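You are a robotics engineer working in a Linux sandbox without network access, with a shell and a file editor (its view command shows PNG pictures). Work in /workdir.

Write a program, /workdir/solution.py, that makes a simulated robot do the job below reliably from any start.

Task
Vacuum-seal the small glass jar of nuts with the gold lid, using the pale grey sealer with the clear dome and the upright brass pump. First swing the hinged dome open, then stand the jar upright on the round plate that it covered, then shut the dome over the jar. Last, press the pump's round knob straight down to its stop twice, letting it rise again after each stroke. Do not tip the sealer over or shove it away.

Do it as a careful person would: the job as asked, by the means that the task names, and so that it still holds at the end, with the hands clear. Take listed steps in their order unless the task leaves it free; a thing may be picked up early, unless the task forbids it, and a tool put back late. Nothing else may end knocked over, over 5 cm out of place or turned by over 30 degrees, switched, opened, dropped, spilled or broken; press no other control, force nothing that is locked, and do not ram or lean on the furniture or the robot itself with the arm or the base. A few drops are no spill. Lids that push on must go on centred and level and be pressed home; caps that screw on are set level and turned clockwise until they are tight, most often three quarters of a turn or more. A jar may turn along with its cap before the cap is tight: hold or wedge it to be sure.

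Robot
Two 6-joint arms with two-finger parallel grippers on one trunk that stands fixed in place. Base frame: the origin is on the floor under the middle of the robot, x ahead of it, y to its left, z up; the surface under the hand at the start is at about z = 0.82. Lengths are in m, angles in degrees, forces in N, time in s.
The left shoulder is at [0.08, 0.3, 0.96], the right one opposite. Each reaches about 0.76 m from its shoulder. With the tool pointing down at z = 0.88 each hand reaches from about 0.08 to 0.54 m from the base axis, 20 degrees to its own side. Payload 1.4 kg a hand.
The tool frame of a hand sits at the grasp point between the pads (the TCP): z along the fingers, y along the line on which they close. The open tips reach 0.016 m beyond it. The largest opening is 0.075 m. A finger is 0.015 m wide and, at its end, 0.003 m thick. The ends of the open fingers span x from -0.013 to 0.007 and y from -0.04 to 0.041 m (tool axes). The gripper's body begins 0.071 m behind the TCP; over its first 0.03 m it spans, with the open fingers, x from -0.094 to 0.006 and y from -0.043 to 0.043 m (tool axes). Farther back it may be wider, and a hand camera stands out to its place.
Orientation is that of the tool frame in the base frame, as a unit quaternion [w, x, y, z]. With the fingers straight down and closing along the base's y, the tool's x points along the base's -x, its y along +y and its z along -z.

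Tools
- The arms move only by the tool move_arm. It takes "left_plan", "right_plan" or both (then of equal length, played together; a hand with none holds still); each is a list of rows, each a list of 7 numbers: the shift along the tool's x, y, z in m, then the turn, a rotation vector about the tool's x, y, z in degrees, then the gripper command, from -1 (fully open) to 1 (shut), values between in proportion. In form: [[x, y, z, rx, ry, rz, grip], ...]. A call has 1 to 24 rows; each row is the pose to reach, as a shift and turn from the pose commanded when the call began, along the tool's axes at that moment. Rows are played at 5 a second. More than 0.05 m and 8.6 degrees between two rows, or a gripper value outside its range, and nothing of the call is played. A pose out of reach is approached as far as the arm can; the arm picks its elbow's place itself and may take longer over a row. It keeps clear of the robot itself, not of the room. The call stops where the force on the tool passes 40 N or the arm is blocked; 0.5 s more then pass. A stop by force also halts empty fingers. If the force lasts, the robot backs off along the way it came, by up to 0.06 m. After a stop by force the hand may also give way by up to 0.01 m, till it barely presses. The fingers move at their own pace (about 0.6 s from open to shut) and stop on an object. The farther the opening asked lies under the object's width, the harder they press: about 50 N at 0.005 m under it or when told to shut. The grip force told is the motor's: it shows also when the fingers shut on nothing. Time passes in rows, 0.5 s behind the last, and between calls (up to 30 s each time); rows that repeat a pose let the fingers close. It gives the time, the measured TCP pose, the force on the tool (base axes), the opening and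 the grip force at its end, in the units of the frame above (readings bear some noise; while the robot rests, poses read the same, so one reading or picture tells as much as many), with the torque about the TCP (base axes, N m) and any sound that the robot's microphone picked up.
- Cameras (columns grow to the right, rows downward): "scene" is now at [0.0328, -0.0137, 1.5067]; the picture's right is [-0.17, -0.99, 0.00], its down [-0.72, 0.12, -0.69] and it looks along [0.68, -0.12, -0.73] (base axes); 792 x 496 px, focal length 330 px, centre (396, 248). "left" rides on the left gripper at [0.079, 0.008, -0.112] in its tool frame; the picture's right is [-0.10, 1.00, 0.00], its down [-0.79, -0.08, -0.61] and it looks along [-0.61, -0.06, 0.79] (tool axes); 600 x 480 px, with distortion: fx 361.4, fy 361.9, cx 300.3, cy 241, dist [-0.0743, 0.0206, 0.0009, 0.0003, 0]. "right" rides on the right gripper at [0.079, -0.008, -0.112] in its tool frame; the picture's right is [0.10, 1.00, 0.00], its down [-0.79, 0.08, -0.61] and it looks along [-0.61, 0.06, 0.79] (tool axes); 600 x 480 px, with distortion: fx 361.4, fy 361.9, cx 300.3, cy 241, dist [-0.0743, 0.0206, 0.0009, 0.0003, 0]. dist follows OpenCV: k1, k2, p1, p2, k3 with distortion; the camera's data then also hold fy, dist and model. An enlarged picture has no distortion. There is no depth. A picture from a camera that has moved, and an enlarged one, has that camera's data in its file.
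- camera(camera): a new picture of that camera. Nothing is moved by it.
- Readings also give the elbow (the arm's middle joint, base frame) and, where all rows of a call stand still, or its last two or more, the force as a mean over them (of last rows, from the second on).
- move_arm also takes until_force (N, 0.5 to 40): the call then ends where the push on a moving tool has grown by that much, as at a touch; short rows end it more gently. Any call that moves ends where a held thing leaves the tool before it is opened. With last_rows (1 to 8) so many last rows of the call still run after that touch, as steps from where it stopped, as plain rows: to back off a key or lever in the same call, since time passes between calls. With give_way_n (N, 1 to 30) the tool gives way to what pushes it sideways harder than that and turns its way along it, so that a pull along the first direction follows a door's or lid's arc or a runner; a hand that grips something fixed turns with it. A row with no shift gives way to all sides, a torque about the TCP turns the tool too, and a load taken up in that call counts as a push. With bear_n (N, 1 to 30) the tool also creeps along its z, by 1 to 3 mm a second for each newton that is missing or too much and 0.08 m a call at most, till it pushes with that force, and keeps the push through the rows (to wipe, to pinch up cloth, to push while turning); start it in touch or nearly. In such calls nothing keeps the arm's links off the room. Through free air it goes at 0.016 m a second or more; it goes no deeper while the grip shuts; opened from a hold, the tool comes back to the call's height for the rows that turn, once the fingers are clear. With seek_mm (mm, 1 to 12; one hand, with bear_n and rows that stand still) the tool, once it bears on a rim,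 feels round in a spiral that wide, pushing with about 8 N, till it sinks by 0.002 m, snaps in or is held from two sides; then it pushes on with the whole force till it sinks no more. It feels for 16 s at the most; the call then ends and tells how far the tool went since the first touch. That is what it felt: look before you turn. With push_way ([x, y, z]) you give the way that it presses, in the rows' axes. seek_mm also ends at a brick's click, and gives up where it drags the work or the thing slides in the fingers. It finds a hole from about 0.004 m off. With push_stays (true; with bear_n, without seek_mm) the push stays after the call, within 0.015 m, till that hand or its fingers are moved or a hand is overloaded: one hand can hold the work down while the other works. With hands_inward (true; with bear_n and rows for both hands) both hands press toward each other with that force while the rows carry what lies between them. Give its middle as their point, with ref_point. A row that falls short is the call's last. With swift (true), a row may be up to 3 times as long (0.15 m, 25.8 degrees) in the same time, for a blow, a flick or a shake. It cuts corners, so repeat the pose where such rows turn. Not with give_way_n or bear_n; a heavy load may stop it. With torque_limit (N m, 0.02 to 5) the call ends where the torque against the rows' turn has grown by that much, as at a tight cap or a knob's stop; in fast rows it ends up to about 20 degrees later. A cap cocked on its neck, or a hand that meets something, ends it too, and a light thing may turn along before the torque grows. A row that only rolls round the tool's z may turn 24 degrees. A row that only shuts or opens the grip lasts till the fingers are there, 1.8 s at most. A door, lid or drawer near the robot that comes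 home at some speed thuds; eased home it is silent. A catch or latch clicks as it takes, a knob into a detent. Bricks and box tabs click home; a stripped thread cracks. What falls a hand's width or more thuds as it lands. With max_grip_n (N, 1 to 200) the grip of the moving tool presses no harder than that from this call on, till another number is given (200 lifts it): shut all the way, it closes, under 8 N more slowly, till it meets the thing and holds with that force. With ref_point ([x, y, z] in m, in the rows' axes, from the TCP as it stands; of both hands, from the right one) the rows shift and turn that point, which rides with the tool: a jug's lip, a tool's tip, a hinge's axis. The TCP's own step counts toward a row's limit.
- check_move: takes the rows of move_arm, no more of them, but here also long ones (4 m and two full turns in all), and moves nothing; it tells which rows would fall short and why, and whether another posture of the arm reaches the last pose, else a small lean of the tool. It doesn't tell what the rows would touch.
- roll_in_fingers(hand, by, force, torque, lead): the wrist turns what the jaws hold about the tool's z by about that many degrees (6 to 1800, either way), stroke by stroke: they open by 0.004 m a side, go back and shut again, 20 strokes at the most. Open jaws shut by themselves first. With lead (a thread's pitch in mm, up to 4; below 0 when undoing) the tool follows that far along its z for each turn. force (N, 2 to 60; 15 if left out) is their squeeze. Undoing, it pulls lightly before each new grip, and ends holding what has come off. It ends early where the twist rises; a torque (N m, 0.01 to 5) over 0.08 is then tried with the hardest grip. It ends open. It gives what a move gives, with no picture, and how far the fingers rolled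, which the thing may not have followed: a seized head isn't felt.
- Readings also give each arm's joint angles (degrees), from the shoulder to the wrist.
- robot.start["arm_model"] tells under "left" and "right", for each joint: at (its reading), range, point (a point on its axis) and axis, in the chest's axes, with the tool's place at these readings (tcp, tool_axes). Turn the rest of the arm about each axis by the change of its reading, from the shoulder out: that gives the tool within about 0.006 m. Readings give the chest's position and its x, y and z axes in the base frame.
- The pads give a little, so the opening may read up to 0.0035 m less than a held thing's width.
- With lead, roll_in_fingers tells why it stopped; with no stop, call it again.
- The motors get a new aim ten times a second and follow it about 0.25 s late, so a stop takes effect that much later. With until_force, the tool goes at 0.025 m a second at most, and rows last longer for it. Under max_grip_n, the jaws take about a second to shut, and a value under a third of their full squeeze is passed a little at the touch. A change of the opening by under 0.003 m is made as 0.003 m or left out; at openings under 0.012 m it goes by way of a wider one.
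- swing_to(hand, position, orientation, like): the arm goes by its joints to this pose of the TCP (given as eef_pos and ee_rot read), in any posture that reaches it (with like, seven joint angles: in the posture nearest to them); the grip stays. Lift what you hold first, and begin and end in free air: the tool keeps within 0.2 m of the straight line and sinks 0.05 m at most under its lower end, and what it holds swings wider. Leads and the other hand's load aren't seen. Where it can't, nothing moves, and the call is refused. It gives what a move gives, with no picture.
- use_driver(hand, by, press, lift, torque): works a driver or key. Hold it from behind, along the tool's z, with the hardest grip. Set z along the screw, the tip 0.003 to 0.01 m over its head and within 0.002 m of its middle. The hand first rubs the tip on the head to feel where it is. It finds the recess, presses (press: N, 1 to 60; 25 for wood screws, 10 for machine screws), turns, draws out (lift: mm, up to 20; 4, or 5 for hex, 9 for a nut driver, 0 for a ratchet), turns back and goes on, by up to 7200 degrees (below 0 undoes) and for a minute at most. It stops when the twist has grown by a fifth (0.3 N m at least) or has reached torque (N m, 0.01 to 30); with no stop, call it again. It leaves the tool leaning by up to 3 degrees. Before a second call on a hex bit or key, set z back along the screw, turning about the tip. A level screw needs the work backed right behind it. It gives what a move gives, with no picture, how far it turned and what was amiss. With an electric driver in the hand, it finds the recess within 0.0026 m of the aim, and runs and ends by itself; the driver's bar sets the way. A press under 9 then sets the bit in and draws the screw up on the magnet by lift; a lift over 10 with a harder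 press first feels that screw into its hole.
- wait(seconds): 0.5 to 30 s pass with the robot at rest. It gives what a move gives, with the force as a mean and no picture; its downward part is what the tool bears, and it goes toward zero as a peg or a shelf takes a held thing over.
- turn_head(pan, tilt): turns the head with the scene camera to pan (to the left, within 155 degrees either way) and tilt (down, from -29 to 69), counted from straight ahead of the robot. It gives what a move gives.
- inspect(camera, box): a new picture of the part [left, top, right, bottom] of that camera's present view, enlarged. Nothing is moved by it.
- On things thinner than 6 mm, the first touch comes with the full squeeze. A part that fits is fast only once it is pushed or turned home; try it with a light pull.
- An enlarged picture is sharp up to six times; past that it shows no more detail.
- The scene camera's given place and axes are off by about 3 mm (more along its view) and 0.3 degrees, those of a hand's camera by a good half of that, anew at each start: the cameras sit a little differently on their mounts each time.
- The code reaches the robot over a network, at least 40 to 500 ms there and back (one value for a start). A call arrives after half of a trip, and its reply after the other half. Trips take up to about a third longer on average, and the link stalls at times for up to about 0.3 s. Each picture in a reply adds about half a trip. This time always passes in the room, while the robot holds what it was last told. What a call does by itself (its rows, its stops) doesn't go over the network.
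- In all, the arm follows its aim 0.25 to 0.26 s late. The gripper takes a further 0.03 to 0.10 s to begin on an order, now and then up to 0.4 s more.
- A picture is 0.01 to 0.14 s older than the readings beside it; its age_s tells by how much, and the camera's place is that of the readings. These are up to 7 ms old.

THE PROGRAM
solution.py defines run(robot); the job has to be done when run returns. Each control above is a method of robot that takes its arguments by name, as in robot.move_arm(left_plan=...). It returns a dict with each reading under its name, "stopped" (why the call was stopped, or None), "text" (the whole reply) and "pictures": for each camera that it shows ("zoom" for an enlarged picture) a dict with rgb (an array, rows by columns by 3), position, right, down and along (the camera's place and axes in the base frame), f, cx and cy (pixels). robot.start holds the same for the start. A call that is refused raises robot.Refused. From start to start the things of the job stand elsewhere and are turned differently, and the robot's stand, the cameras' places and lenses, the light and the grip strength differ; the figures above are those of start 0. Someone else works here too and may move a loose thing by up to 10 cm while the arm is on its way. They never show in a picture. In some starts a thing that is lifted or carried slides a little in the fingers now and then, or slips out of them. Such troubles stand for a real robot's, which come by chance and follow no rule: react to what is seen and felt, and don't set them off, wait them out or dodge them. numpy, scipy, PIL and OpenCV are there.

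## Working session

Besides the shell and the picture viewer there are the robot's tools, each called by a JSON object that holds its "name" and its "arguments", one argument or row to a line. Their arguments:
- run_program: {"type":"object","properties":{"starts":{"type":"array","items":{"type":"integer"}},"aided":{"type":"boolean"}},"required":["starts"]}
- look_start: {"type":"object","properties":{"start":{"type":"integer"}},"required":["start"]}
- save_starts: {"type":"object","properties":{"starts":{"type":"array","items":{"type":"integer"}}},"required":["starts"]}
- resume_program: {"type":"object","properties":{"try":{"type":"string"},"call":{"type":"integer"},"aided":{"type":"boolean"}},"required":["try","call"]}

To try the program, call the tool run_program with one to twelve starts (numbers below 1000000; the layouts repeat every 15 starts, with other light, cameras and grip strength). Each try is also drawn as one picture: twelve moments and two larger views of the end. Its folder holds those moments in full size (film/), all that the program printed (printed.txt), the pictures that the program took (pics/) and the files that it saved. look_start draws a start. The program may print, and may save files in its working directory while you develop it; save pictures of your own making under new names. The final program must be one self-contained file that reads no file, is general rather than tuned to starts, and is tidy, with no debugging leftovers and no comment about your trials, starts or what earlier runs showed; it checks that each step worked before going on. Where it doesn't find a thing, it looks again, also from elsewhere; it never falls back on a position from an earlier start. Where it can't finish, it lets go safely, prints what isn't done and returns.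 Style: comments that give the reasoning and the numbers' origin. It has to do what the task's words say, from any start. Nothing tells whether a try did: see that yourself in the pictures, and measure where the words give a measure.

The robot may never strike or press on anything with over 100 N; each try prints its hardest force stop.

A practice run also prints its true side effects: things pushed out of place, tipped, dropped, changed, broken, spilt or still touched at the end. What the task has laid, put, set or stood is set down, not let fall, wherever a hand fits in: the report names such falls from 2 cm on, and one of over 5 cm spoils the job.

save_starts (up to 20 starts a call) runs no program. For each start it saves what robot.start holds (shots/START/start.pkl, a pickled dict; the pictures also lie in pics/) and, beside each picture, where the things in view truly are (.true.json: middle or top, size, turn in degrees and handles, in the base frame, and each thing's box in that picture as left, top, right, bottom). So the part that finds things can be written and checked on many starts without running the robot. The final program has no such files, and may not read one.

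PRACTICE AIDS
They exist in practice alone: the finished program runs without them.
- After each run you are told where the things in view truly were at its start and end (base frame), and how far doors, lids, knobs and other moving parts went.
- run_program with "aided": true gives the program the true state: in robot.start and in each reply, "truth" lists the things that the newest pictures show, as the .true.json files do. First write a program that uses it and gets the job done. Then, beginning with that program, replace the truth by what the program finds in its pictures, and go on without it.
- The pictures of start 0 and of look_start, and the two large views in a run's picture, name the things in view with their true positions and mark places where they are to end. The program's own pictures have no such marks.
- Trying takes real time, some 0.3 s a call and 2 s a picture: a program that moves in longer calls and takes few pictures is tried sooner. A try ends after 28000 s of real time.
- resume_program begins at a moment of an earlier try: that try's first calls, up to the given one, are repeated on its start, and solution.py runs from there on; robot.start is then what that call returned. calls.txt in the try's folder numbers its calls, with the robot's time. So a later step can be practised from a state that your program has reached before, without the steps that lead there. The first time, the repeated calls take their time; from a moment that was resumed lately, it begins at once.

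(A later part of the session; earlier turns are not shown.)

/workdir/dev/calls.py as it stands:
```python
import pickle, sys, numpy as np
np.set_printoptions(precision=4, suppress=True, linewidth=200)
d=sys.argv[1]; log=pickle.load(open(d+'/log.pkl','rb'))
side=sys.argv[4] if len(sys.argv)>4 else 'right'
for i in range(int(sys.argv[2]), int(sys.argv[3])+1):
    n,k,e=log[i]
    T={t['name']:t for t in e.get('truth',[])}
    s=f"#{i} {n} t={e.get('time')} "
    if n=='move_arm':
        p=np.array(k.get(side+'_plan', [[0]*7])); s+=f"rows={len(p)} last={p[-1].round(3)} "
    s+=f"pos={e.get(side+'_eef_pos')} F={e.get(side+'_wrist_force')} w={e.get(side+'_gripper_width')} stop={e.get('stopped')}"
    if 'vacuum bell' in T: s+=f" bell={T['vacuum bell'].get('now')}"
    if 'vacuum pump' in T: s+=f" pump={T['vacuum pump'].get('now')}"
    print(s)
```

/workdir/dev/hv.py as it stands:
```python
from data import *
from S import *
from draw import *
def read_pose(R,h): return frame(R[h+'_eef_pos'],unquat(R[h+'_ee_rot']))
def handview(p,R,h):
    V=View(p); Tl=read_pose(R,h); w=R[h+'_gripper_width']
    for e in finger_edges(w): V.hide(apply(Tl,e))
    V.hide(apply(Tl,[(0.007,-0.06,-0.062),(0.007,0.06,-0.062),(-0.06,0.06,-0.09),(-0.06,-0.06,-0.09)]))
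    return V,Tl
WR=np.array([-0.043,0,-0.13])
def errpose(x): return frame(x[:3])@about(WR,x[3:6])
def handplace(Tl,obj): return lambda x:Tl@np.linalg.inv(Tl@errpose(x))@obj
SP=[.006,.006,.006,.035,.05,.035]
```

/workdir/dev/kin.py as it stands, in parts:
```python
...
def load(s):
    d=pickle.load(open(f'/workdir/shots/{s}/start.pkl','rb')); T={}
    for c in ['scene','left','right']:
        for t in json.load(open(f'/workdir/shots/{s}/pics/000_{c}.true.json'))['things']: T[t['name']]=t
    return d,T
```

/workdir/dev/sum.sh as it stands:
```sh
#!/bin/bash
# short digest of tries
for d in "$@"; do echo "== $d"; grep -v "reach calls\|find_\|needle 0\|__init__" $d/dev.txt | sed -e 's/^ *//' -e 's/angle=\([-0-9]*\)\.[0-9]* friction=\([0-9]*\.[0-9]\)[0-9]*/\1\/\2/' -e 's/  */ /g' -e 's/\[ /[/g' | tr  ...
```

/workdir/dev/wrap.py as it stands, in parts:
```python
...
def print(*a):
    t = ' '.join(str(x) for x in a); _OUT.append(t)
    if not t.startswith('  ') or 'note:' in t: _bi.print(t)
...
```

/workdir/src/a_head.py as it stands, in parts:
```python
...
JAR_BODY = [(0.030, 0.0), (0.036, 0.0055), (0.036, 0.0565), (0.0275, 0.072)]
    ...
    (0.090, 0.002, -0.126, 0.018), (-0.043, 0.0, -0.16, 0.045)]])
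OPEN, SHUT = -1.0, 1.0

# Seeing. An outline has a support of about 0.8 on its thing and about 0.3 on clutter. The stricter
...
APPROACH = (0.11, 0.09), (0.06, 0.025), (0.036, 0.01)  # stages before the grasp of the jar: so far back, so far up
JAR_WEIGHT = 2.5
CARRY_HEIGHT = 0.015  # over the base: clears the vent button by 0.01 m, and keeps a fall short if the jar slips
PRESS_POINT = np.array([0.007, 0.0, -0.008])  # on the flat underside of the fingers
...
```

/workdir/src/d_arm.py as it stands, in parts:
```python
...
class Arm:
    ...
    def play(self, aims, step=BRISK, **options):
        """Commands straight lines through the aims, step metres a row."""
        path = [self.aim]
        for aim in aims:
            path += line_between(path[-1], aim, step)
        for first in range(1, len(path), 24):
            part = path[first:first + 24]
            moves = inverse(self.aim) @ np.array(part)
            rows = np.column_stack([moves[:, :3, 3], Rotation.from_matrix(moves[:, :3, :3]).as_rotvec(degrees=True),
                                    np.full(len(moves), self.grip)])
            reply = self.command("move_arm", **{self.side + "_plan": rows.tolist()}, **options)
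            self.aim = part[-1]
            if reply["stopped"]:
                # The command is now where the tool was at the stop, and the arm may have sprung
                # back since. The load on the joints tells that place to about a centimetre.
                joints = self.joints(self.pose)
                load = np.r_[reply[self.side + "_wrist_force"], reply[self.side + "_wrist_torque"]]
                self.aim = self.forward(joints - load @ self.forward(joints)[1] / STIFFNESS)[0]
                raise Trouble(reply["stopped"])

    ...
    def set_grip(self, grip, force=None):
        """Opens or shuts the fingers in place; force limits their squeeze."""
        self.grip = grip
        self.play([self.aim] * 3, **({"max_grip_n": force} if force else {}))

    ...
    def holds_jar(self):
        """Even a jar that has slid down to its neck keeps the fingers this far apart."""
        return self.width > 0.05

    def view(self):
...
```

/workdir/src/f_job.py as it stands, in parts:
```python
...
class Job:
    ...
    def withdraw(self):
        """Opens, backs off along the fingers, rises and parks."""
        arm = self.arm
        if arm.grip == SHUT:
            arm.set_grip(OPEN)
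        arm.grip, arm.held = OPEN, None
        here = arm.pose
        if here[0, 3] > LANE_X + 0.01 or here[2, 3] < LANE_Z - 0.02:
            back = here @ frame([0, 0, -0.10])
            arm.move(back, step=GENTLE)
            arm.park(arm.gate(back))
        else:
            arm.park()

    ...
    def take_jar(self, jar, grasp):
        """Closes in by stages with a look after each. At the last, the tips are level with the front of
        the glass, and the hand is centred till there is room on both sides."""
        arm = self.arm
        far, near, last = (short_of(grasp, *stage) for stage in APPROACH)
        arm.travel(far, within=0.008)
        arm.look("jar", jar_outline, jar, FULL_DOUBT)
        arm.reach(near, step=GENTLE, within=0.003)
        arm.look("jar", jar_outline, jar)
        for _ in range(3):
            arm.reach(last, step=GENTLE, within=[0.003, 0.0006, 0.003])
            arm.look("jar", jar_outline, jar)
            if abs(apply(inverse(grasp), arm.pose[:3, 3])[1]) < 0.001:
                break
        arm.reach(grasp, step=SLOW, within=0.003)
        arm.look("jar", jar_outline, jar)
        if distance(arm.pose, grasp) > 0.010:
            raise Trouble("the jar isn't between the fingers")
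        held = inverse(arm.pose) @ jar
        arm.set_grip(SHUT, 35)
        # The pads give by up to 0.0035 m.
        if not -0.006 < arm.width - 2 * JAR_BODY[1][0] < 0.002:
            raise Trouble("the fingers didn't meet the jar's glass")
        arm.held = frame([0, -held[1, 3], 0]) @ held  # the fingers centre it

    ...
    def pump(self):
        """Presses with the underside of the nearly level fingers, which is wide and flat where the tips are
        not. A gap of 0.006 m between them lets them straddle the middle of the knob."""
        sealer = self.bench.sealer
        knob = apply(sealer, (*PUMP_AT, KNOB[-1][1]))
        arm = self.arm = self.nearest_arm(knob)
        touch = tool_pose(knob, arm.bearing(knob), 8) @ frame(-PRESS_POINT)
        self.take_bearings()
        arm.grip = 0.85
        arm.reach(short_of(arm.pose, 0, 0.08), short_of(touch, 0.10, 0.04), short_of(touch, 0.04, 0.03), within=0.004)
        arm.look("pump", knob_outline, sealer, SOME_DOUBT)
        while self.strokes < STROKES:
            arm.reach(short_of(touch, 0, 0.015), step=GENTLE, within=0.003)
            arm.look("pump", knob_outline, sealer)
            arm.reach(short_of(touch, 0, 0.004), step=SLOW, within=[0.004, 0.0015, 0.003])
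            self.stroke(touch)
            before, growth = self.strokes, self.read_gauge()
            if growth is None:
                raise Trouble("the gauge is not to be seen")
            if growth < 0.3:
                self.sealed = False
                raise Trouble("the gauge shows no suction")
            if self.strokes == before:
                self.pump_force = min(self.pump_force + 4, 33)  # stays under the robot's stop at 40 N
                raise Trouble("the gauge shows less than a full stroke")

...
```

View /workdir/tmp/m.png

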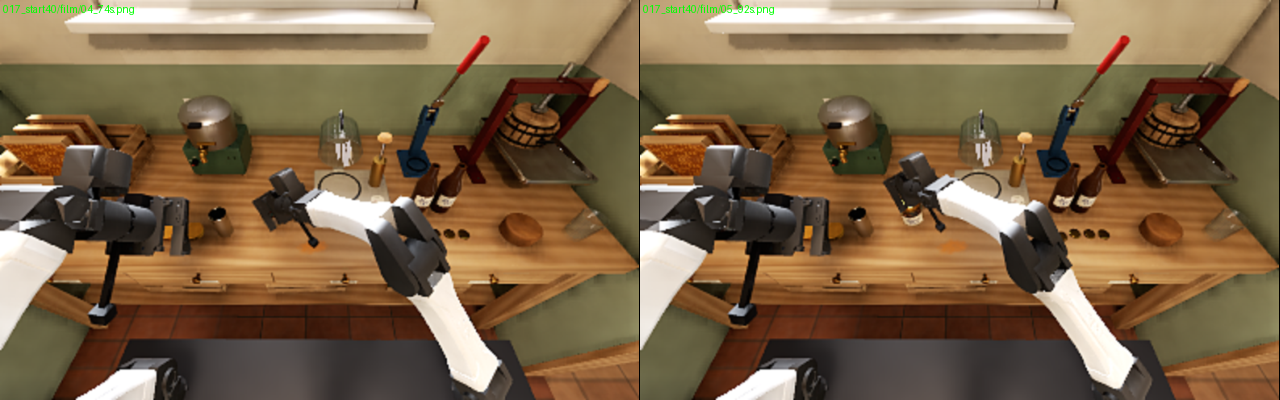

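```bash
cd /workdir; python3 - <<'E'
import pickle,glob,numpy as np
for d in sorted(glob.glob('runs/0*')):
    try: log=pickle.load(open(d+'/log.pkl','rb'))
    except Exception: continue
    p0=None; ev=[]
    for i,(n,k,e) in enumerate(log):
        T={t['name']:t for t in e.get('truth',[])}
        if 'nut jar' in T:
            p=np.array(T['nut jar']['centre'])
            if p0 is None: p0=p
            if np.linalg.norm(p-p0)>0.004:
                ev=(i,n,((p-p0)*1000).round(0).tolist()); break
    held=[l.strip().split(' ',3)[-1] for l in open(d+'/dev.txt') if 'look_at_held' in l] if glob.glob(d+'/dev.txt') else []
    print(d[5:],len(log),ev,' '.join(' '.join(h.split()) for h in held))
E
```

```text
003_start0 21 [] 
004_start0 43 [] 
005_start0 82 [] 
006_start0 28 [] 
007_start0 23 [] 
008_start1 28 [] 
008_start11 28 [] 
008_start14 28 [] 
008_start3 28 [] 
008_start4 23 [] 
008_start6 28 [] 
009_start1 43 [] 
010_start0 136 (38, 'move_arm', [-1.0, -2.0, 22.0]) 
011_start1 136 (46, 'move_arm', [-4.0, -2.0, 26.0]) 
011_start12 134 (42, 'move_arm', [1.0, 0.0, 38.0]) 
011_start3 131 (43, 'move_arm', [-2.0, -2.0, 28.0]) 
012_start16 133 (63, 'move_arm', [0.0, -2.0, 23.0]) [0. 0. 0.] [ 0.2 -0.1 -0.3]
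012_start17 120 (43, 'move_arm', [-2.0, 0.0, 22.0]) [0. 0. 0.] [-0.2 0.2 0.2]
012_start19 112 (44, 'move_arm', [-4.0, -4.0, 22.0]) [ 0.3 -0.2 -0.6] [-5.2 -0.8 4.3]
012_start20 131 (62, 'move_arm', [-3.0, -4.0, 23.0]) [ 1.3 0.3 -1.3] [0. 0. 0.]
014_start21 110 (43, 'move_arm', [-2.0, -3.0, 34.0]) [0. 0. 0.] [-1.3 -0.6 1.2]
014_start22 118 (46, 'move_arm', [-1.0, -3.0, 24.0]) [-1.3 -0.4 1.2] [-2. 1.4 2. ]
014_start23 111 (41, 'move_arm', [1.0, 3.0, 35.0]) [0. 0. 0.] [-0.2 -0.9 0.7]
014_start24 113 (46, 'move_arm', [-2.0, -2.0, 24.0]) [ 1. -0.5 -0.8] [-4.7 2. 3.8]
015_start25 10 [] 
015_start26 10 [] 
015_start27 10 [] 
015_start28 10 [] 
015_start29 10 [] 
016_start26 111 (42, 'move_arm', [0.0, -1.0, 38.0]) [0. 0. 0.] [ 0.7 0.2 -1. ] [0. 0. 0.]
017_start30 115 (45, 'move_arm', [0.0, -2.0, 26.0]) [0. 0. 0.] [0. 0. 0.] [0. 0. 0.]
017_start33 110 (43, 'move_arm', [-2.0, -1.0, 27.0]) [ 0.5 -0.1 -0.1] [0. 0. 0.] [0. 0. 0.]
017_start40 149 (47, 'move_arm', [-4.0, -5.0, 0.0]) [-2.1 -0. 1.1] [0. 0. 0.] [ 0.2 -0. -0.2]
017_start42 108 (41, 'move_arm', [-1.0, 1.0, 35.0]) [0. 0. 0.] [0. 0. 0.] [ 0.1 -0.3 0.1]
017_start43 114 (44, 'move_arm', [-3.0, 0.0, 24.0]) [ 0.1 -0.7 -0.1] [0. 0. 0.] [ 0. 0. -0.1]
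017_start44 113 (43, 'move_arm', [-2.0, -2.0, 27.0]) [0. 0. 0.] [-0.4 -0. 0.4] [ 1.6 -0.4 -1.2]
```

```bash
cd /workdir; grep -h "grip w=0.0[67][0-3]" runs/*/dev.txt | awk '{print $3,$4}' | sort | tr '\n' ';'; cat dev/p1.py; cat dev/data.py | head -60
```

```text
w=0.0703 f=34.6;w=0.0707 f=32.2;w=0.0708 f=32.1;w=0.0709 f=31.0;w=0.0711 f=31.0;w=0.0711 f=32.7;w=0.0711 f=35.9;w=0.0712 f=36.9;w=0.0713 f=34.7;import sys,time; sys.path.insert(0,'dev')
from hv import *
class R: pass
for s in range(15):
    d,T=shot(s); r=R(); r.start=d; t=time.time()
    J=Job(r); J.bench.sealer=frame(plate(T)); J.bench.jar=frame(jarfoot(T))
    J.bench.neighbours=[np.array(T['candle mould']['centre'])+up(.045)]
    print(s,end=''); t=time.time(); J.plan_carry(); 
print(time.time()-t)
import pickle,glob,numpy as np,json,os
from PIL import Image
from scipy.spatial.transform import Rotation as Rot
np.set_printoptions(precision=4,suppress=True,linewidth=200)
def unquat(q): return Rot.from_quat([q[1],q[2],q[3],q[0]]).as_matrix()
def run_pics(d):
    """list of (cam, pic, readings, truth) for a try's folder"""
    L=pickle.load(open(d+'/log.pkl','rb')); fs=[f for f in sorted(glob.glob(d+'/pics/*.png'))]
    out=[];T={};R={}
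    first=[f for f in fs if os.path.basename(f).startswith('000_')]; rest=[f for f in fs if f not in first]
    for i,(n,k,e) in enumerate(L):
        R={**R,**e}
        for t in e.get('truth',[]): T={**T,t['name']:t}
        for c,p in e['pictures'].items():
            f=d+f'/pics/000_{c}.png' if i==0 else rest.pop(0)
            assert c in f,(c,f)
            p={a:(np.array(b,float) if isinstance(b,(list,tuple)) else b) for a,b in p.items()}
            p['rgb']=np.array(Image.open(f).convert('RGB')); p['file']=f
            out.append((k.get('camera',c) if c=='zoom' else c,p,R,T))
    return out
def shot(s):
    d=pickle.load(open(f'/workdir/shots/{s}/start.pkl','rb')); T={}
    for c in ['scene','left','right']:
        for t in json.load(open(f'/workdir/shots/{s}/pics/000_{c}.true.json'))['things']: T[t['name']]=t
    return d,T
def plate(T): return np.array(T['vacuum bell']['pivot'])+[-0.088,0,-0.012]
def jarfoot(T): return np.r_[T['nut jar']['centre'][:2],T['nut jar']['foot_top_z'][0]]
def by_call(d):
    L=pickle.load(open(d+'/log.pkl','rb')); P=run_pics(d); idx=[i for i,(n,k,e) in enumerate(L) for c in e['pictures']]
    return {i:p for i,p in zip(idx,P)}
```

```bash
cd /workdir; python3 - <<'E'
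import re
def sub(f,a,b):
    s=open(f).read(); assert s.count(a)==1,(f,a,s.count(a)); open(f,'w').write(s.replace(a,b))
sub('src/a_head.py',"OPEN, SHUT = -1.0, 1.0\n","OPEN, SHUT = 0.075, 0.0  # openings of the fingers\n")
sub('src/a_head.py',"JAR_WEIGHT = 2.5\n","""# Far enough under the glass's width for the full squeeze, yet wider than the lid: should the jar
# slip, the fingers don't close on the loose lid and pull it off.
JAR_PINCH = 0.066
JAR_WEIGHT = 2.5
""")
sub('src/d_arm.py',"np.full(len(moves), self.grip)])","np.full(len(moves), 1 - 2 * self.grip / OPEN)])")
sub('src/d_arm.py','''        """Even a jar that has slid down to its neck keeps the fingers this far apart."""
        return self.width > 0.05
''','''        """The glass keeps the fingers from the opening that they were told, even where the pads give."""
        return self.width > JAR_PINCH + 0.002
''')
sub('src/f_job.py','''        if arm.grip == SHUT:
            arm.set_grip(OPEN)
        arm.grip, arm.held = OPEN, None
''','''        if arm.grip != OPEN:
            arm.set_grip(OPEN)
        arm.held = None
''')
sub('src/f_job.py','''        arm.set_grip(SHUT, 35)
        # The pads give by up to 0.0035 m.
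        if not -0.006 < arm.width - 2 * JAR_BODY[1][0] < 0.002:
''','''        arm.set_grip(JAR_PINCH, 35)
        if not arm.holds_jar():
''')
sub('src/f_job.py',"arm.grip = 0.85","arm.grip = 0.006")
E
dev/build.sh dev
```

```text
1212 solution.py
```

{"name": "run_program", "arguments": {
  "starts": [40],
  "aided": true
}}

```text
start 40: the program ran to its end; ended at 201 s after 115 calls; force stops 0; side effects: none; picture: runs/018_start40/film.png
truly, at the start (base frame, m): vacuum bell middle [0.639, -0.07, 0.925], turned to -0.0 degrees (shut 0.0, open 88.0); nut jar middle [0.529, 0.154, 0.864], turned -76.0 degrees; vacuum bell plate top [0.643, -0.07, 0.85], turned -90.0 degrees; vacuum pump middle [0.663, -0.195, 1.026], slid to -0.0 (shut 0.0, open 0.065); candle mould middle [0.48, 0.3, 0.865], turned 90.0 degrees; crown cap middle [0.459, -0.32, 0.823], turned 90.0 degrees; crown cap middle [0.469, -0.365, 0.823], turned 90.0 degrees; beeswax cake middle [0.47, 0.395, 0.831], turned 90.0 degrees; crown cap middle [0.468, -0.41, 0.823], turned 90.0 degrees; crown cap middle [0.467, -0.455, 0.823], turned 90.0 degrees; uncapped cider bottle middle [0.58, -0.335, 0.915], turned -90.0 degrees; beeswax cake middle [0.47, 0.47, 0.831], turned 90.0 degrees; nut jar lid middle [0.529, 0.154, 0.905], turned -76.0 degrees; uncapped cider bottle middle [0.58, -0.41, 0.915], turned -90.0 degrees; press bench crown cap drawer middle [0.548, 0.393, 0.688], slid to 0.0 (shut 0.0, open 0.344); vent button middle [0.543, -0.07, 0.852], slid to -0.0 (shut 0.0, open 0.003)
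truly, at the end (base frame, m): vacuum bell middle [0.639, -0.07, 0.925], turned to -0.0 degrees (shut 0.0, open 88.0); nut jar middle [0.648, -0.072, 0.894], turned -106.0 degrees; vacuum bell plate top [0.643, -0.07, 0.85], turned -90.0 degrees; vacuum pump middle [0.663, -0.195, 1.026], slid to -0.0 (shut 0.0, open 0.065); candle mould middle [0.48, 0.3, 0.865], turned 90.0 degrees; crown cap middle [0.459, -0.32, 0.823], turned 90.0 degrees; crown cap middle [0.469, -0.365, 0.823], turned 90.0 degrees; beeswax cake middle [0.47, 0.395, 0.831], turned 90.0 degrees; crown cap middle [0.468, -0.41, 0.823], turned 90.0 degrees; crown cap middle [0.467, -0.455, 0.823], turned 90.0 degrees; uncapped cider bottle middle [0.58, -0.335, 0.915], turned -90.0 degrees; beeswax cake middle [0.47, 0.47, 0.831], turned 90.0 degrees; uncapped cider bottle middle [0.58, -0.41, 0.915], turned -90.0 degrees; vent button middle [0.543, -0.07, 0.852], slid to -0.0 (shut 0.0, open 0.003); wax tap middle [0.687, 0.362, 1.003], turned to 0.0 degrees (shut 0.0, open 90.0); apple pulp cake middle [0.47, -0.62, 0.845], turned 90.0 degrees
truly, parts that move: vacuum bell turns from 0 (shut) to 88 (open) degrees: -0 at the start, -0 to 85.8 on the way, -0 at the end; vacuum pump slides from 0 (shut) to 65 (open) mm: -0 at the start, -0 to 0.8 on the way, -0 at the end; press bench crown cap drawer slides from 0 (shut) to 344 (open) mm: 0 at the start, 0 to 0 on the way, 0 at the end; vent button slides from 0 (shut) to 3 (open) mm: -0 at the start, -0 to -0 on the way, -0 at the end; wax tap turns from 0 (shut) to 90 (open) degrees: 0 at the start, 0 to 0 on the way, 0 at the end; press bench candle drawer slides from 0 (shut) to 344 (open) mm: 0 at the start, 0 to 0 on the way, 0 at the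 end; crown capper lever turns from 0 (shut) to 72 (open) degrees: 0 at the start, 0 to 0 on the way, 0 at the end; wax melter dial turns from 0 (shut) to 160 (open) degrees: 0 at the start, 0 to 0 on the way, 0 at the end
  #96 note: ['stopped in row 13 (right hand): the arm was blocked (hand on something outside); the commanded pose is now the measured one']
The jar stands under the shut dome, and the gauge shows two full strokes.
```

```bash
cd /workdir; dev/sum.sh runs/018_start40; python3 dev/calls.py runs/018_start40 40 60 | cut -c1-200
```

```text
== runs/018_start40
t=9.8 angle=0.0 jar-plate=[-114. 224. -30.] nb=2 TRUE angle=-0.0 jar-plate=[-114. 224. -30.];
 open_dome;#11 sealer 0.95 [3.7 -5.3 6.2] [-0.1 2.4 -2.1];#14 dome 0.95 [0.5 0.4 -0.3] [-0.4 0.1 -0.3];#17 grip w=0.0108 f=16.7;51/3.5;71/3.2;80/3.2;85/2.9;#23 grip w=0.075 f=0.1;t=53.5 angle=85.5 jar-plate=[-114. 224. -30.] nb=4 TRUE angle=85.0 jar-plate=[-114. 224. -30.];
 place_jar;room=0.0257 arm=right skew=-0.0 pitch=40.0 yaw=0.0;#33 jar 0.82 [2.8 -1.6 -0.5] [-0.3 -0.2 1.3];#36 jar 0.76 [-1.9 -1.5 0.8] [0.1 0.1 0.4];#38 jar 0.80 [1.7 1.2 -3. ] [0.2 0.5 -0.6];#41 jar 0.71 [-1.3 -1. 2.2] [-0. -0.1 0.2];#42 grip w=0.0712 f=37.2;#45 look_at_held 0.77 [2. 0.4 1.5];#47 look_at_held 0.75 [0.9 0.5 0. ];#48 sealer 0.93 [0.7 3.3 -0.8] [-0.8 -0.2 -0.1];#51 look_at_held 0.70 [0.8 0.1 -0. ];#54 grip w=0.075 f=0.0;t=103.3 angle=85.5 jar-plate=[4. -2. 1.] nb=3 TRUE angle=85.1 jar-plate=[5. -2. 0.];
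 shut_dome;#63 sealer 0.89 [-3. -0.9 1.2] [1.3 -0.2 -1.1];#67 dome 0.73 [9.5 1.4 1.4] [-1.1 -1.8 0.2];#71 grip w=0.0129 f=16.1;43/2.9;26/3.8;16/4.6;11/4.6;#78 grip w=0.075 f=0.0;needle=-0.0691 growth=0.0;t=152.5 angle=0.0 jar-plate=[5. -2. 0.] nb=4 TRUE angle=-0.0 jar-plate=[5. -2. 0.];
 pump;#88 sealer 0.87 [-9.2 -1. -2.3] [1.1 1.7 -0.1];#90 pump 0.91 [0.6 4.8 -1.4] [-0.5 0.2 0. ];#93 pump 0.77 [-0.6 -0.7 -1.1] [0.1 0.1 0.4];#96 note: ['stopped in row 13 (right hand): the arm was blocked (hand on something outside); the commanded pose is now the measured one'];needle=42.116 growth=1.1561;#103 pump 0.76 [0.9 -1.4 1.4] [0.3 -0.1 -0.1];needle=71.0886 growth=0.9632;#107 grip w=0.075 f=0.1;needle=71.0709 growth=-0.0007;t=197.9 angle=0.0 jar-plate=[5. -2. 0.] nb=4 TRUE angle=-0.0 jar-plate=[5. -2. 0.];The jar stands under the shut dome, and the gauge shows two full strokes.;
#40 move_arm t=70.7 rows=2 last=[ 0.005 -0.001  0.001  0.045  0.912  0.598 -1.   ] pos=[0.5228, 0.1632, 0.8711] F=[-4.1, -5.1, 0.6] w=0.075 stop=None bell=85.0 pump=-0.0
#41 camera t=None pos=None F=None w=None stop=None bell=85.0 pump=-0.0
#42 move_arm t=73.0 rows=3 last=[ 0.   -0.    0.   -0.   -0.   -0.   -0.76] pos=[0.5229, 0.1633, 0.8711] F=[-1.4, -2.2, 1.4] w=0.0712 stop=None bell=85.0 pump=-0.0
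#43 move_arm t=76.6 rows=14 last=[-0.064  0.002 -0.035 -0.057 -4.657 -0.152 -0.76 ] pos=[0.5221, 0.1627, 0.8979] F=[6.5, 7.0, -2.0] w=0.0712 stop=None bell=85.0 pump=-0.0
#44 move_arm t=77.8 rows=2 last=[-0.015  0.    -0.01  -0.048 -1.656 -0.022 -0.76 ] pos=[0.523, 0.163, 0.9124] F=[5.0, 4.3, -3.1] w=0.0712 stop=None bell=85.0 pump=-0.0
#45 camera t=None pos=None F=None w=None stop=None bell=85.0 pump=-0.0
#46 move_arm t=83.1 rows=19 last=[ 0.09  -0.21  -0.142 19.417  0.045 11.858 -0.76 ] pos=[0.5413, -0.0992, 0.9203] F=[5.2, 2.8, -2.8] w=0.0703 stop=None bell=85.0 pump=-0.0
#47 camera t=None pos=None F=None w=None stop=None bell=85.0 pump=-0.0
#48 camera t=None pos=None F=None w=None stop=None bell=85.0 pump=-0.0
#49 move_arm t=87.2 rows=9 last=[-0.063 -0.003  0.091  0.847  0.01  -0.008 -0.76 ] pos=[0.6446, -0.0625, 0.9345] F=[-8.7, -4.1, -4.4] w=0.0705 stop=None bell=85.0 pump=-0.0
#50 move_arm t=88.4 rows=2 last=[ 0.013 -0.004  0.009  0.011  1.533 -0.2   -0.76 ] pos=[0.6477, -0.0661, 0.9193] F=[-5.9, -1.9, -3.6] w=0.0705 stop=None bell=85.0 pump=-0.0
#51 camera t=None pos=None F=None w=None stop=None bell=85.0 pump=-0.0
#52 move_arm t=91.9 rows=10 last=[ 0.045 -0.     0.014  0.053  5.387 -0.156 -0.76 ] pos=[0.6473, -0.0665, 0.9029] F=[-4.0, -1.7, 1.3] w=0.0705 stop=None bell=85.0 pump=-0.0
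#53 move_arm t=93.2 rows=3 last=[-0.006 -0.001 -0.001 -0.029 -0.587 -0.105 -0.76 ] pos=[0.6477, -0.0668, 0.9027] F=[-7.1, -2.0, -1.3] w=0.0705 stop=None bell=85.0 pump=-0.0
#54 move_arm t=94.9 rows=3 last=[ 0.  0. -0. -0.  0. -0. -1.] pos=[0.6482, -0.0667, 0.9031] F=[-2.6, -0.2, 0.5] w=0.075 stop=None bell=85.1 pump=-0.0
#55 move_arm t=97.3 rows=8 last=[-0.006 -0.003 -0.099 -0.05   0.008 -0.101 -1.   ] pos=[0.5829, -0.0946, 0.9595] F=[6.7, 3.7, 0.7] w=0.075 stop=None bell=85.1 pump=-0.0
#56 move_arm t=101.0 rows=14 last=[ 0.129 -0.089 -0.334 14.958 19.367 15.999 -1.   ] pos=[0.2878, -0.2977, 1.067] F=[-1.9, 1.0, -2.5] w=0.075 stop=None bell=85.1 pump=-0.0
#57 swing_to t=102.0 pos=[0.2884, -0.298, 1.0662] F=[-2.2, 1.4, -3.0] w=0.075 stop=None bell=85.1 pump=-0.0
#58 turn_head t=103.3 pos=[0.2884, -0.298, 1.0663] F=[-1.7, 0.2, -4.0] w=0.075 stop=None bell=85.1 pump=-0.0
#59 camera t=None pos=None F=None w=None stop=None bell=85.1 pump=-0.0
#60 inspect t=None pos=None F=None w=None stop=None bell=85.1 pump=-0.0
```

```bash
cd /workdir; cp solution.py tmp/solution_dev.py; cat > dev/slip.py <<'E'
import pickle,sys,numpy as np
log=pickle.load(open('runs/017_start40/log.pkl','rb'))
g=float(sys.argv[1])
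calls=[]
for i in (46,47):
    k=dict(log[i][1]); p=np.array(k['right_plan']); p[:,6]=g; k['right_plan']=p.tolist(); calls.append(k)
open('solution.py','w').write(f'''
CALLS={calls!r}
def show(r):
    print(r.get("time"), r.get("right_eef_pos"), r.get("right_gripper_width"), r.get("right_finger_force"), r.get("stopped"), [(t["name"],t["centre"],t["tilt"]) for t in r.get("truth",[]) if t["name"].startswith("nut jar")])
def run(robot):
    for k in CALLS: show(robot.move_arm(**k))
    show(robot.camera(camera="right"))
''')
E
python3 dev/slip.py 1
```

```text
(no output)
```

{"name": "resume_program", "arguments": {
  "try": "017_start40",
  "call": 45,
  "aided": true
}}

```text
start 40: the program ran to its end; ended at 84 s after 3 calls; force stops 0; side effects: dry jar lid is still touched; picture: runs/019_start40/film.png
truly, at the start (base frame, m): vacuum bell middle [0.639, -0.07, 0.925], turned to -0.0 degrees (shut 0.0, open 88.0); nut jar middle [0.529, 0.154, 0.864], turned -76.0 degrees; vacuum bell plate top [0.643, -0.07, 0.85], turned -90.0 degrees; vacuum pump middle [0.663, -0.195, 1.026], slid to -0.0 (shut 0.0, open 0.065); candle mould middle [0.48, 0.3, 0.865], turned 90.0 degrees; crown cap middle [0.459, -0.32, 0.823], turned 90.0 degrees; crown cap middle [0.469, -0.365, 0.823], turned 90.0 degrees; beeswax cake middle [0.47, 0.395, 0.831], turned 90.0 degrees; crown cap middle [0.468, -0.41, 0.823], turned 90.0 degrees; crown cap middle [0.467, -0.455, 0.823], turned 90.0 degrees; uncapped cider bottle middle [0.58, -0.335, 0.915], turned -90.0 degrees; beeswax cake middle [0.47, 0.47, 0.831], turned 90.0 degrees; nut jar lid middle [0.529, 0.154, 0.905], turned -76.0 degrees; uncapped cider bottle middle [0.58, -0.41, 0.915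], turned -90.0 degrees; press bench crown cap drawer middle [0.548, 0.393, 0.688], slid to 0.0 (shut 0.0, open 0.344); vent button middle [0.543, -0.07, 0.852], slid to -0.0 (shut 0.0, open 0.003)
truly, at the end (base frame, m): vacuum bell middle [0.779, -0.07, 0.963], turned to 81.3 degrees (shut 0.0, open 88.0); nut jar middle [0.525, 0.149, 0.864], turned -80.0 degrees; vacuum bell plate top [0.643, -0.07, 0.85], turned -90.0 degrees; vacuum pump middle [0.663, -0.195, 1.026], slid to -0.0 (shut 0.0, open 0.065); nut jar lid middle [0.525, 0.149, 0.905], turned -79.0 degrees; candle mould middle [0.48, 0.3, 0.865], turned 90.0 degrees; beeswax cake middle [0.47, 0.395, 0.831], turned 90.0 degrees; wax tap middle [0.687, 0.362, 1.003], turned to 0.0 degrees (shut 0.0, open 90.0); jar vacuum bell middle [0.633, -0.11, 0.89], turned -90.0 degrees; press bench crown cap drawer middle [0.548, 0.393, 0.688], slid to 0.0 (shut 0.0, open 0.344); press bench candle drawer middle [0.548, -0.083, 0.688], slid to 0.0 (shut 0.0, open 0.344); beeswax cake middle [0.47, 0.47, 0.831], turned 90.0 degrees; wax melter dial middle [0.72, 0.446, 0.895], turned to 0.0 degrees (shut 0.0, open 160.0); wax melter middle [0.779, 0.38, 0.936], turned -90.0 degrees; wax melter lid middle [0.792, 0.38, 1.067], turned to -0.0 degrees (shut 0.0, open 96.0)
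truly, parts that move: vacuum bell turns from 0 (shut) to 88 (open) degrees: -0 at the start, -0 to 81.3 on the way, 81.3 at the end; vacuum pump slides from 0 (shut) to 65 (open) mm: -0 at the start, -0 to -0 on the way, -0 at the end; press bench crown cap drawer slides from 0 (shut) to 344 (open) mm: 0 at the start, 0 to 0 on the way, 0 at the end; vent button slides from 0 (shut) to 3 (open) mm: -0 at the start, -0 to -0 on the way, -0 at the end; wax tap turns from 0 (shut) to 90 (open) degrees: 0 at the start, 0 to 0 on the way, 0 at the end; press bench candle drawer slides from 0 (shut) to 344 (open) mm: 0 at the start, 0 to 0 on the way, 0 at the end; crown capper lever turns from 0 (shut) to 72 (open) degrees: 0 at the start, 0 to 0 on the way, 0 at the end; wax melter lid turns from 0 (shut) to 96 (open) degrees: -0 at the start, -0 to -0 on the way, -0 at the end
79.9 [0.5231, 0.1632, 0.8707] 0.0712 36.2 None [('nut jar', [0.529, 0.154, 0.864], 0), ('nut jar lid', [0.529, 0.154, 0.905], 0)]
83.3 [0.5291, 0.1689, 0.915] 0.0581 26.9 stopped in row 13 (right hand): the held thing left the tool; the commanded pose is now the measured one [('nut jar', [0.525, 0.149, 0.864], 0), ('nut jar lid', [0.525, 0.15, 0.905], 0)]
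None None None None None [('nut jar', [0.525, 0.149, 0.864], 0), ('nut jar lid', [0.525, 0.149, 0.905], 0)]
```

```bash
cd /workdir; python3 dev/slip.py -0.76
```

```text
(no output)
```

{"name": "resume_program", "arguments": {
  "try": "017_start40",
  "call": 45,
  "aided": true
}}

```text
start 40: the program ran to its end; ended at 84 s after 3 calls; force stops 0; side effects: dry jar is still touched; picture: runs/020_start40/film.png
truly, at the start (base frame, m): vacuum bell middle [0.639, -0.07, 0.925], turned to -0.0 degrees (shut 0.0, open 88.0); nut jar middle [0.529, 0.154, 0.864], turned -76.0 degrees; vacuum bell plate top [0.643, -0.07, 0.85], turned -90.0 degrees; vacuum pump middle [0.663, -0.195, 1.026], slid to -0.0 (shut 0.0, open 0.065); candle mould middle [0.48, 0.3, 0.865], turned 90.0 degrees; crown cap middle [0.459, -0.32, 0.823], turned 90.0 degrees; crown cap middle [0.469, -0.365, 0.823], turned 90.0 degrees; beeswax cake middle [0.47, 0.395, 0.831], turned 90.0 degrees; crown cap middle [0.468, -0.41, 0.823], turned 90.0 degrees; crown cap middle [0.467, -0.455, 0.823], turned 90.0 degrees; uncapped cider bottle middle [0.58, -0.335, 0.915], turned -90.0 degrees; beeswax cake middle [0.47, 0.47, 0.831], turned 90.0 degrees; nut jar lid middle [0.529, 0.154, 0.905], turned -76.0 degrees; uncapped cider bottle middle [0.58, -0.41, 0.915], turned -90.0 degrees; press bench crown cap drawer middle [0.548, 0.393, 0.688], slid to 0.0 (shut 0.0, open 0.344); vent button middle [0.543, -0.07, 0.852], slid to -0.0 (shut 0.0, open 0.003)
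truly, at the end (base frame, m): vacuum bell middle [0.779, -0.07, 0.963], turned to 81.3 degrees (shut 0.0, open 88.0); nut jar middle [0.529, 0.154, 0.897], turned -76.0 degrees; vacuum bell plate top [0.643, -0.07, 0.85], turned -90.0 degrees; vacuum pump middle [0.663, -0.195, 1.026], slid to -0.0 (shut 0.0, open 0.065); nut jar lid middle [0.53, 0.154, 0.939], turned -76.0 degrees; candle mould middle [0.48, 0.3, 0.865], turned 90.0 degrees; vent button middle [0.543, -0.07, 0.852], slid to -0.0 (shut 0.0, open 0.003); beeswax cake middle [0.47, 0.395, 0.831], turned 90.0 degrees; wax tap middle [0.687, 0.362, 1.003], turned to 0.0 degrees (shut 0.0, open 90.0); jar vacuum bell middle [0.633, -0.11, 0.89], turned -90.0 degrees; press bench candle drawer middle [0.548, -0.083, 0.688], slid to 0.0 (shut 0.0, open 0.344); press bench crown cap drawer middle [0.548, 0.393, 0.688], slid to 0.0 (shut 0.0, open 0.344); beeswax cake middle [0.47, 0.47, 0.831], turned 90.0 degrees; wax melter dial middle [0.72, 0.446, 0.895], turned to 0.0 degrees (shut 0.0, open 160.0); wax melter middle [0.779, 0.38, 0.936], turned -90.0 degrees; wax melter lid middle [0.792, 0.38, 1.067], turned to -0.0 degrees (shut 0.0, open 96.0)
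truly, parts that move: vacuum bell turns from 0 (shut) to 88 (open) degrees: -0 at the start, -0 to 81.3 on the way, 81.3 at the end; vacuum pump slides from 0 (shut) to 65 (open) mm: -0 at the start, -0 to -0 on the way, -0 at the end; press bench crown cap drawer slides from 0 (shut) to 344 (open) mm: 0 at the start, 0 to 0 on the way, 0 at the end; vent button slides from 0 (shut) to 3 (open) mm: -0 at the start, -0 to -0 on the way, -0 at the end; press bench candle drawer slides from 0 (shut) to 344 (open) mm: 0 at the start, 0 to 0 on the way, 0 at the end; wax tap turns from 0 (shut) to 90 (open) degrees: 0 at the start, 0 to 0 on the way, 0 at the end; wax melter dial turns from 0 (shut) to 160 (open) degrees: 0 at the start, 0 to 0 on the way, 0 at the end; wax melter lid turns from 0 (shut) to 96 (open) degrees: -0 at the start, -0 to -0 on the way, -0 at the end
79.9 [0.523, 0.1631, 0.8707] 0.0712 36.4 None [('nut jar', [0.529, 0.154, 0.864], 0), ('nut jar lid', [0.529, 0.154, 0.905], 0)]
83.5 [0.5236, 0.1632, 0.9064] 0.0712 36.3 None [('nut jar', [0.529, 0.154, 0.897], 1), ('nut jar lid', [0.53, 0.154, 0.939], 1)]
None None None None None [('nut jar', [0.529, 0.154, 0.897], 1), ('nut jar lid', [0.53, 0.154, 0.939], 1)]
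```

```bash
cd /workdir; python3 - <<'E'
def sub(f,a,b):
    s=open(f).read(); assert s.count(a)==1,(f,a,s.count(a)); open(f,'w').write(s.replace(a,b))
sub('src/a_head.py',"""# Far enough under the glass's width for the full squeeze, yet wider than the lid: should the jar
# slip, the fingers don't close on the loose lid and pull it off.
JAR_PINCH = 0.066
""","")
sub('src/d_arm.py','''        """The glass keeps the fingers from the opening that they were told, even where the pads give."""
        return self.width > JAR_PINCH + 0.002
''','''        """Whether the fingers are as far apart as the glass is wide, less the 0.0035 m that the pads may give."""
        return -0.005 < self.width - 2 * JAR_BODY[1][0] < 0.002
''')
sub('src/f_job.py',"arm.set_grip(JAR_PINCH, 35)","arm.set_grip(SHUT, 35)")
E
cat > dev/slip2.py <<'E'
import pickle,sys,numpy as np
log=pickle.load(open('runs/017_start40/log.pkl','rb'))
k0=log[46][1]; top=np.array(log[47][1]['right_plan'][-1])
n=int(sys.argv[1])
rows=[np.r_[top[:6]*s,1] for s in np.arange(1,n+1)/n]
rows+=[rows[-1]+np.array([0.09,-0.21,-0.142,0,0,0,0])*s/18 for s in range(1,12)]
calls=[k0,dict(right_plan=np.array(rows).tolist())]
open('solution.py','w').write(f'''
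CALLS={calls!r}
def show(r):
    print(r.get("time"), r.get("right_eef_pos"), r.get("right_wrist_force"), r.get("right_gripper_width"), r.get("right_finger_force"), r.get("stopped"), [(t["name"],t["centre"],t["tilt"]) for t in r.get("truth",[]) if t["name"].startswith("nut jar")])
def run(robot):
    for k in CALLS: show(robot.move_arm(**k))
    show(robot.camera(camera="right"))
    show(robot.wait(seconds=1))
''')
E
python3 dev/slip2.py 4
```

```text
(no output)
```

{"name": "resume_program", "arguments": {
  "try": "017_start40",
  "call": 45,
  "aided": true
}}

```text
start 40: the program ran to its end; ended at 86 s after 4 calls; force stops 0; side effects: dry jar is still touched; picture: runs/021_start40/film.png
truly, at the start (base frame, m): vacuum bell middle [0.639, -0.07, 0.925], turned to -0.0 degrees (shut 0.0, open 88.0); nut jar middle [0.529, 0.154, 0.864], turned -76.0 degrees; vacuum bell plate top [0.643, -0.07, 0.85], turned -90.0 degrees; vacuum pump middle [0.663, -0.195, 1.026], slid to -0.0 (shut 0.0, open 0.065); candle mould middle [0.48, 0.3, 0.865], turned 90.0 degrees; crown cap middle [0.459, -0.32, 0.823], turned 90.0 degrees; crown cap middle [0.469, -0.365, 0.823], turned 90.0 degrees; beeswax cake middle [0.47, 0.395, 0.831], turned 90.0 degrees; crown cap middle [0.468, -0.41, 0.823], turned 90.0 degrees; crown cap middle [0.467, -0.455, 0.823], turned 90.0 degrees; uncapped cider bottle middle [0.58, -0.335, 0.915], turned -90.0 degrees; beeswax cake middle [0.47, 0.47, 0.831], turned 90.0 degrees; nut jar lid middle [0.529, 0.154, 0.905], turned -76.0 degrees; uncapped cider bottle middle [0.58, -0.41, 0.915], turned -90.0 degrees; press bench crown cap drawer middle [0.548, 0.393, 0.688], slid to 0.0 (shut 0.0, open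 0.344); vent button middle [0.543, -0.07, 0.852], slid to -0.0 (shut 0.0, open 0.003)
truly, at the end (base frame, m): vacuum bell middle [0.779, -0.07, 0.963], turned to 81.3 degrees (shut 0.0, open 88.0); nut jar middle [0.536, -0.004, 0.908], turned -77.0 degrees; vacuum bell plate top [0.643, -0.07, 0.85], turned -90.0 degrees; vacuum pump middle [0.663, -0.195, 1.026], slid to -0.0 (shut 0.0, open 0.065); nut jar lid middle [0.538, -0.004, 0.949], turned -77.0 degrees; vent button middle [0.543, -0.07, 0.852], slid to -0.0 (shut 0.0, open 0.003); jar vacuum bell middle [0.633, -0.11, 0.89], turned -90.0 degrees; press bench candle drawer middle [0.548, -0.083, 0.688], slid to 0.0 (shut 0.0, open 0.344); candle mould middle [0.48, 0.3, 0.865], turned 90.0 degrees; beeswax cake middle [0.47, 0.395, 0.831], turned 90.0 degrees; uncapped cider bottle middle [0.58, -0.335, 0.915], turned -90.0 degrees; crown cap middle [0.459, -0.32, 0.823], turned 90.0 degrees; beeswax cake middle [0.47, 0.47, 0.831], turned 90.0 degrees; uncapped cider bottle middle [0.58, -0.41, 0.915], turned -90.0 degrees; wax tap middle [0.687, 0.362, 1.003], turned to 0.0 degrees (shut 0.0, open 90.0)
truly, parts that move: vacuum bell turns from 0 (shut) to 88 (open) degrees: -0 at the start, -0 to 81.3 on the way, 81.3 at the end; vacuum pump slides from 0 (shut) to 65 (open) mm: -0 at the start, -0 to -0 on the way, -0 at the end; press bench crown cap drawer slides from 0 (shut) to 344 (open) mm: 0 at the start, 0 to 0 on the way, 0 at the end; vent button slides from 0 (shut) to 3 (open) mm: -0 at the start, -0 to -0 on the way, -0 at the end; press bench candle drawer slides from 0 (shut) to 344 (open) mm: 0 at the start, 0 to 0 on the way, 0 at the end; wax tap turns from 0 (shut) to 90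 (open) degrees: 0 at the start, 0 to 0 on the way, 0 at the end; wax melter dial turns from 0 (shut) to 160 (open) degrees: 0 at the start, 0 to 0 on the way, 0 at the end; wax melter lid turns from 0 (shut) to 96 (open) degrees: -0 at the start, -0 to -0 on the way, -0 at the end
79.9 [0.523, 0.1631, 0.8707] [-5.9, -5.8, -0.3] 0.0712 36.4 None [('nut jar', [0.529, 0.154, 0.864], 0), ('nut jar lid', [0.529, 0.154, 0.905], 0)]
83.7 [0.5343, 0.0019, 0.9144] [5.5, 4.4, -2.7] 0.0712 36.8 None [('nut jar', [0.536, -0.004, 0.908], 2), ('nut jar lid', [0.538, -0.004, 0.949], 2)]
None None None None None None [('nut jar', [0.536, -0.004, 0.908], 2), ('nut jar lid', [0.538, -0.004, 0.949], 2)]
86.0 [0.5343, 0.0016, 0.9144] [5.0, 3.0, -3.2] 0.0712 36.8 None [('nut jar', [0.536, -0.004, 0.908], 2), ('nut jar lid', [0.538, -0.004, 0.949], 2)]
```

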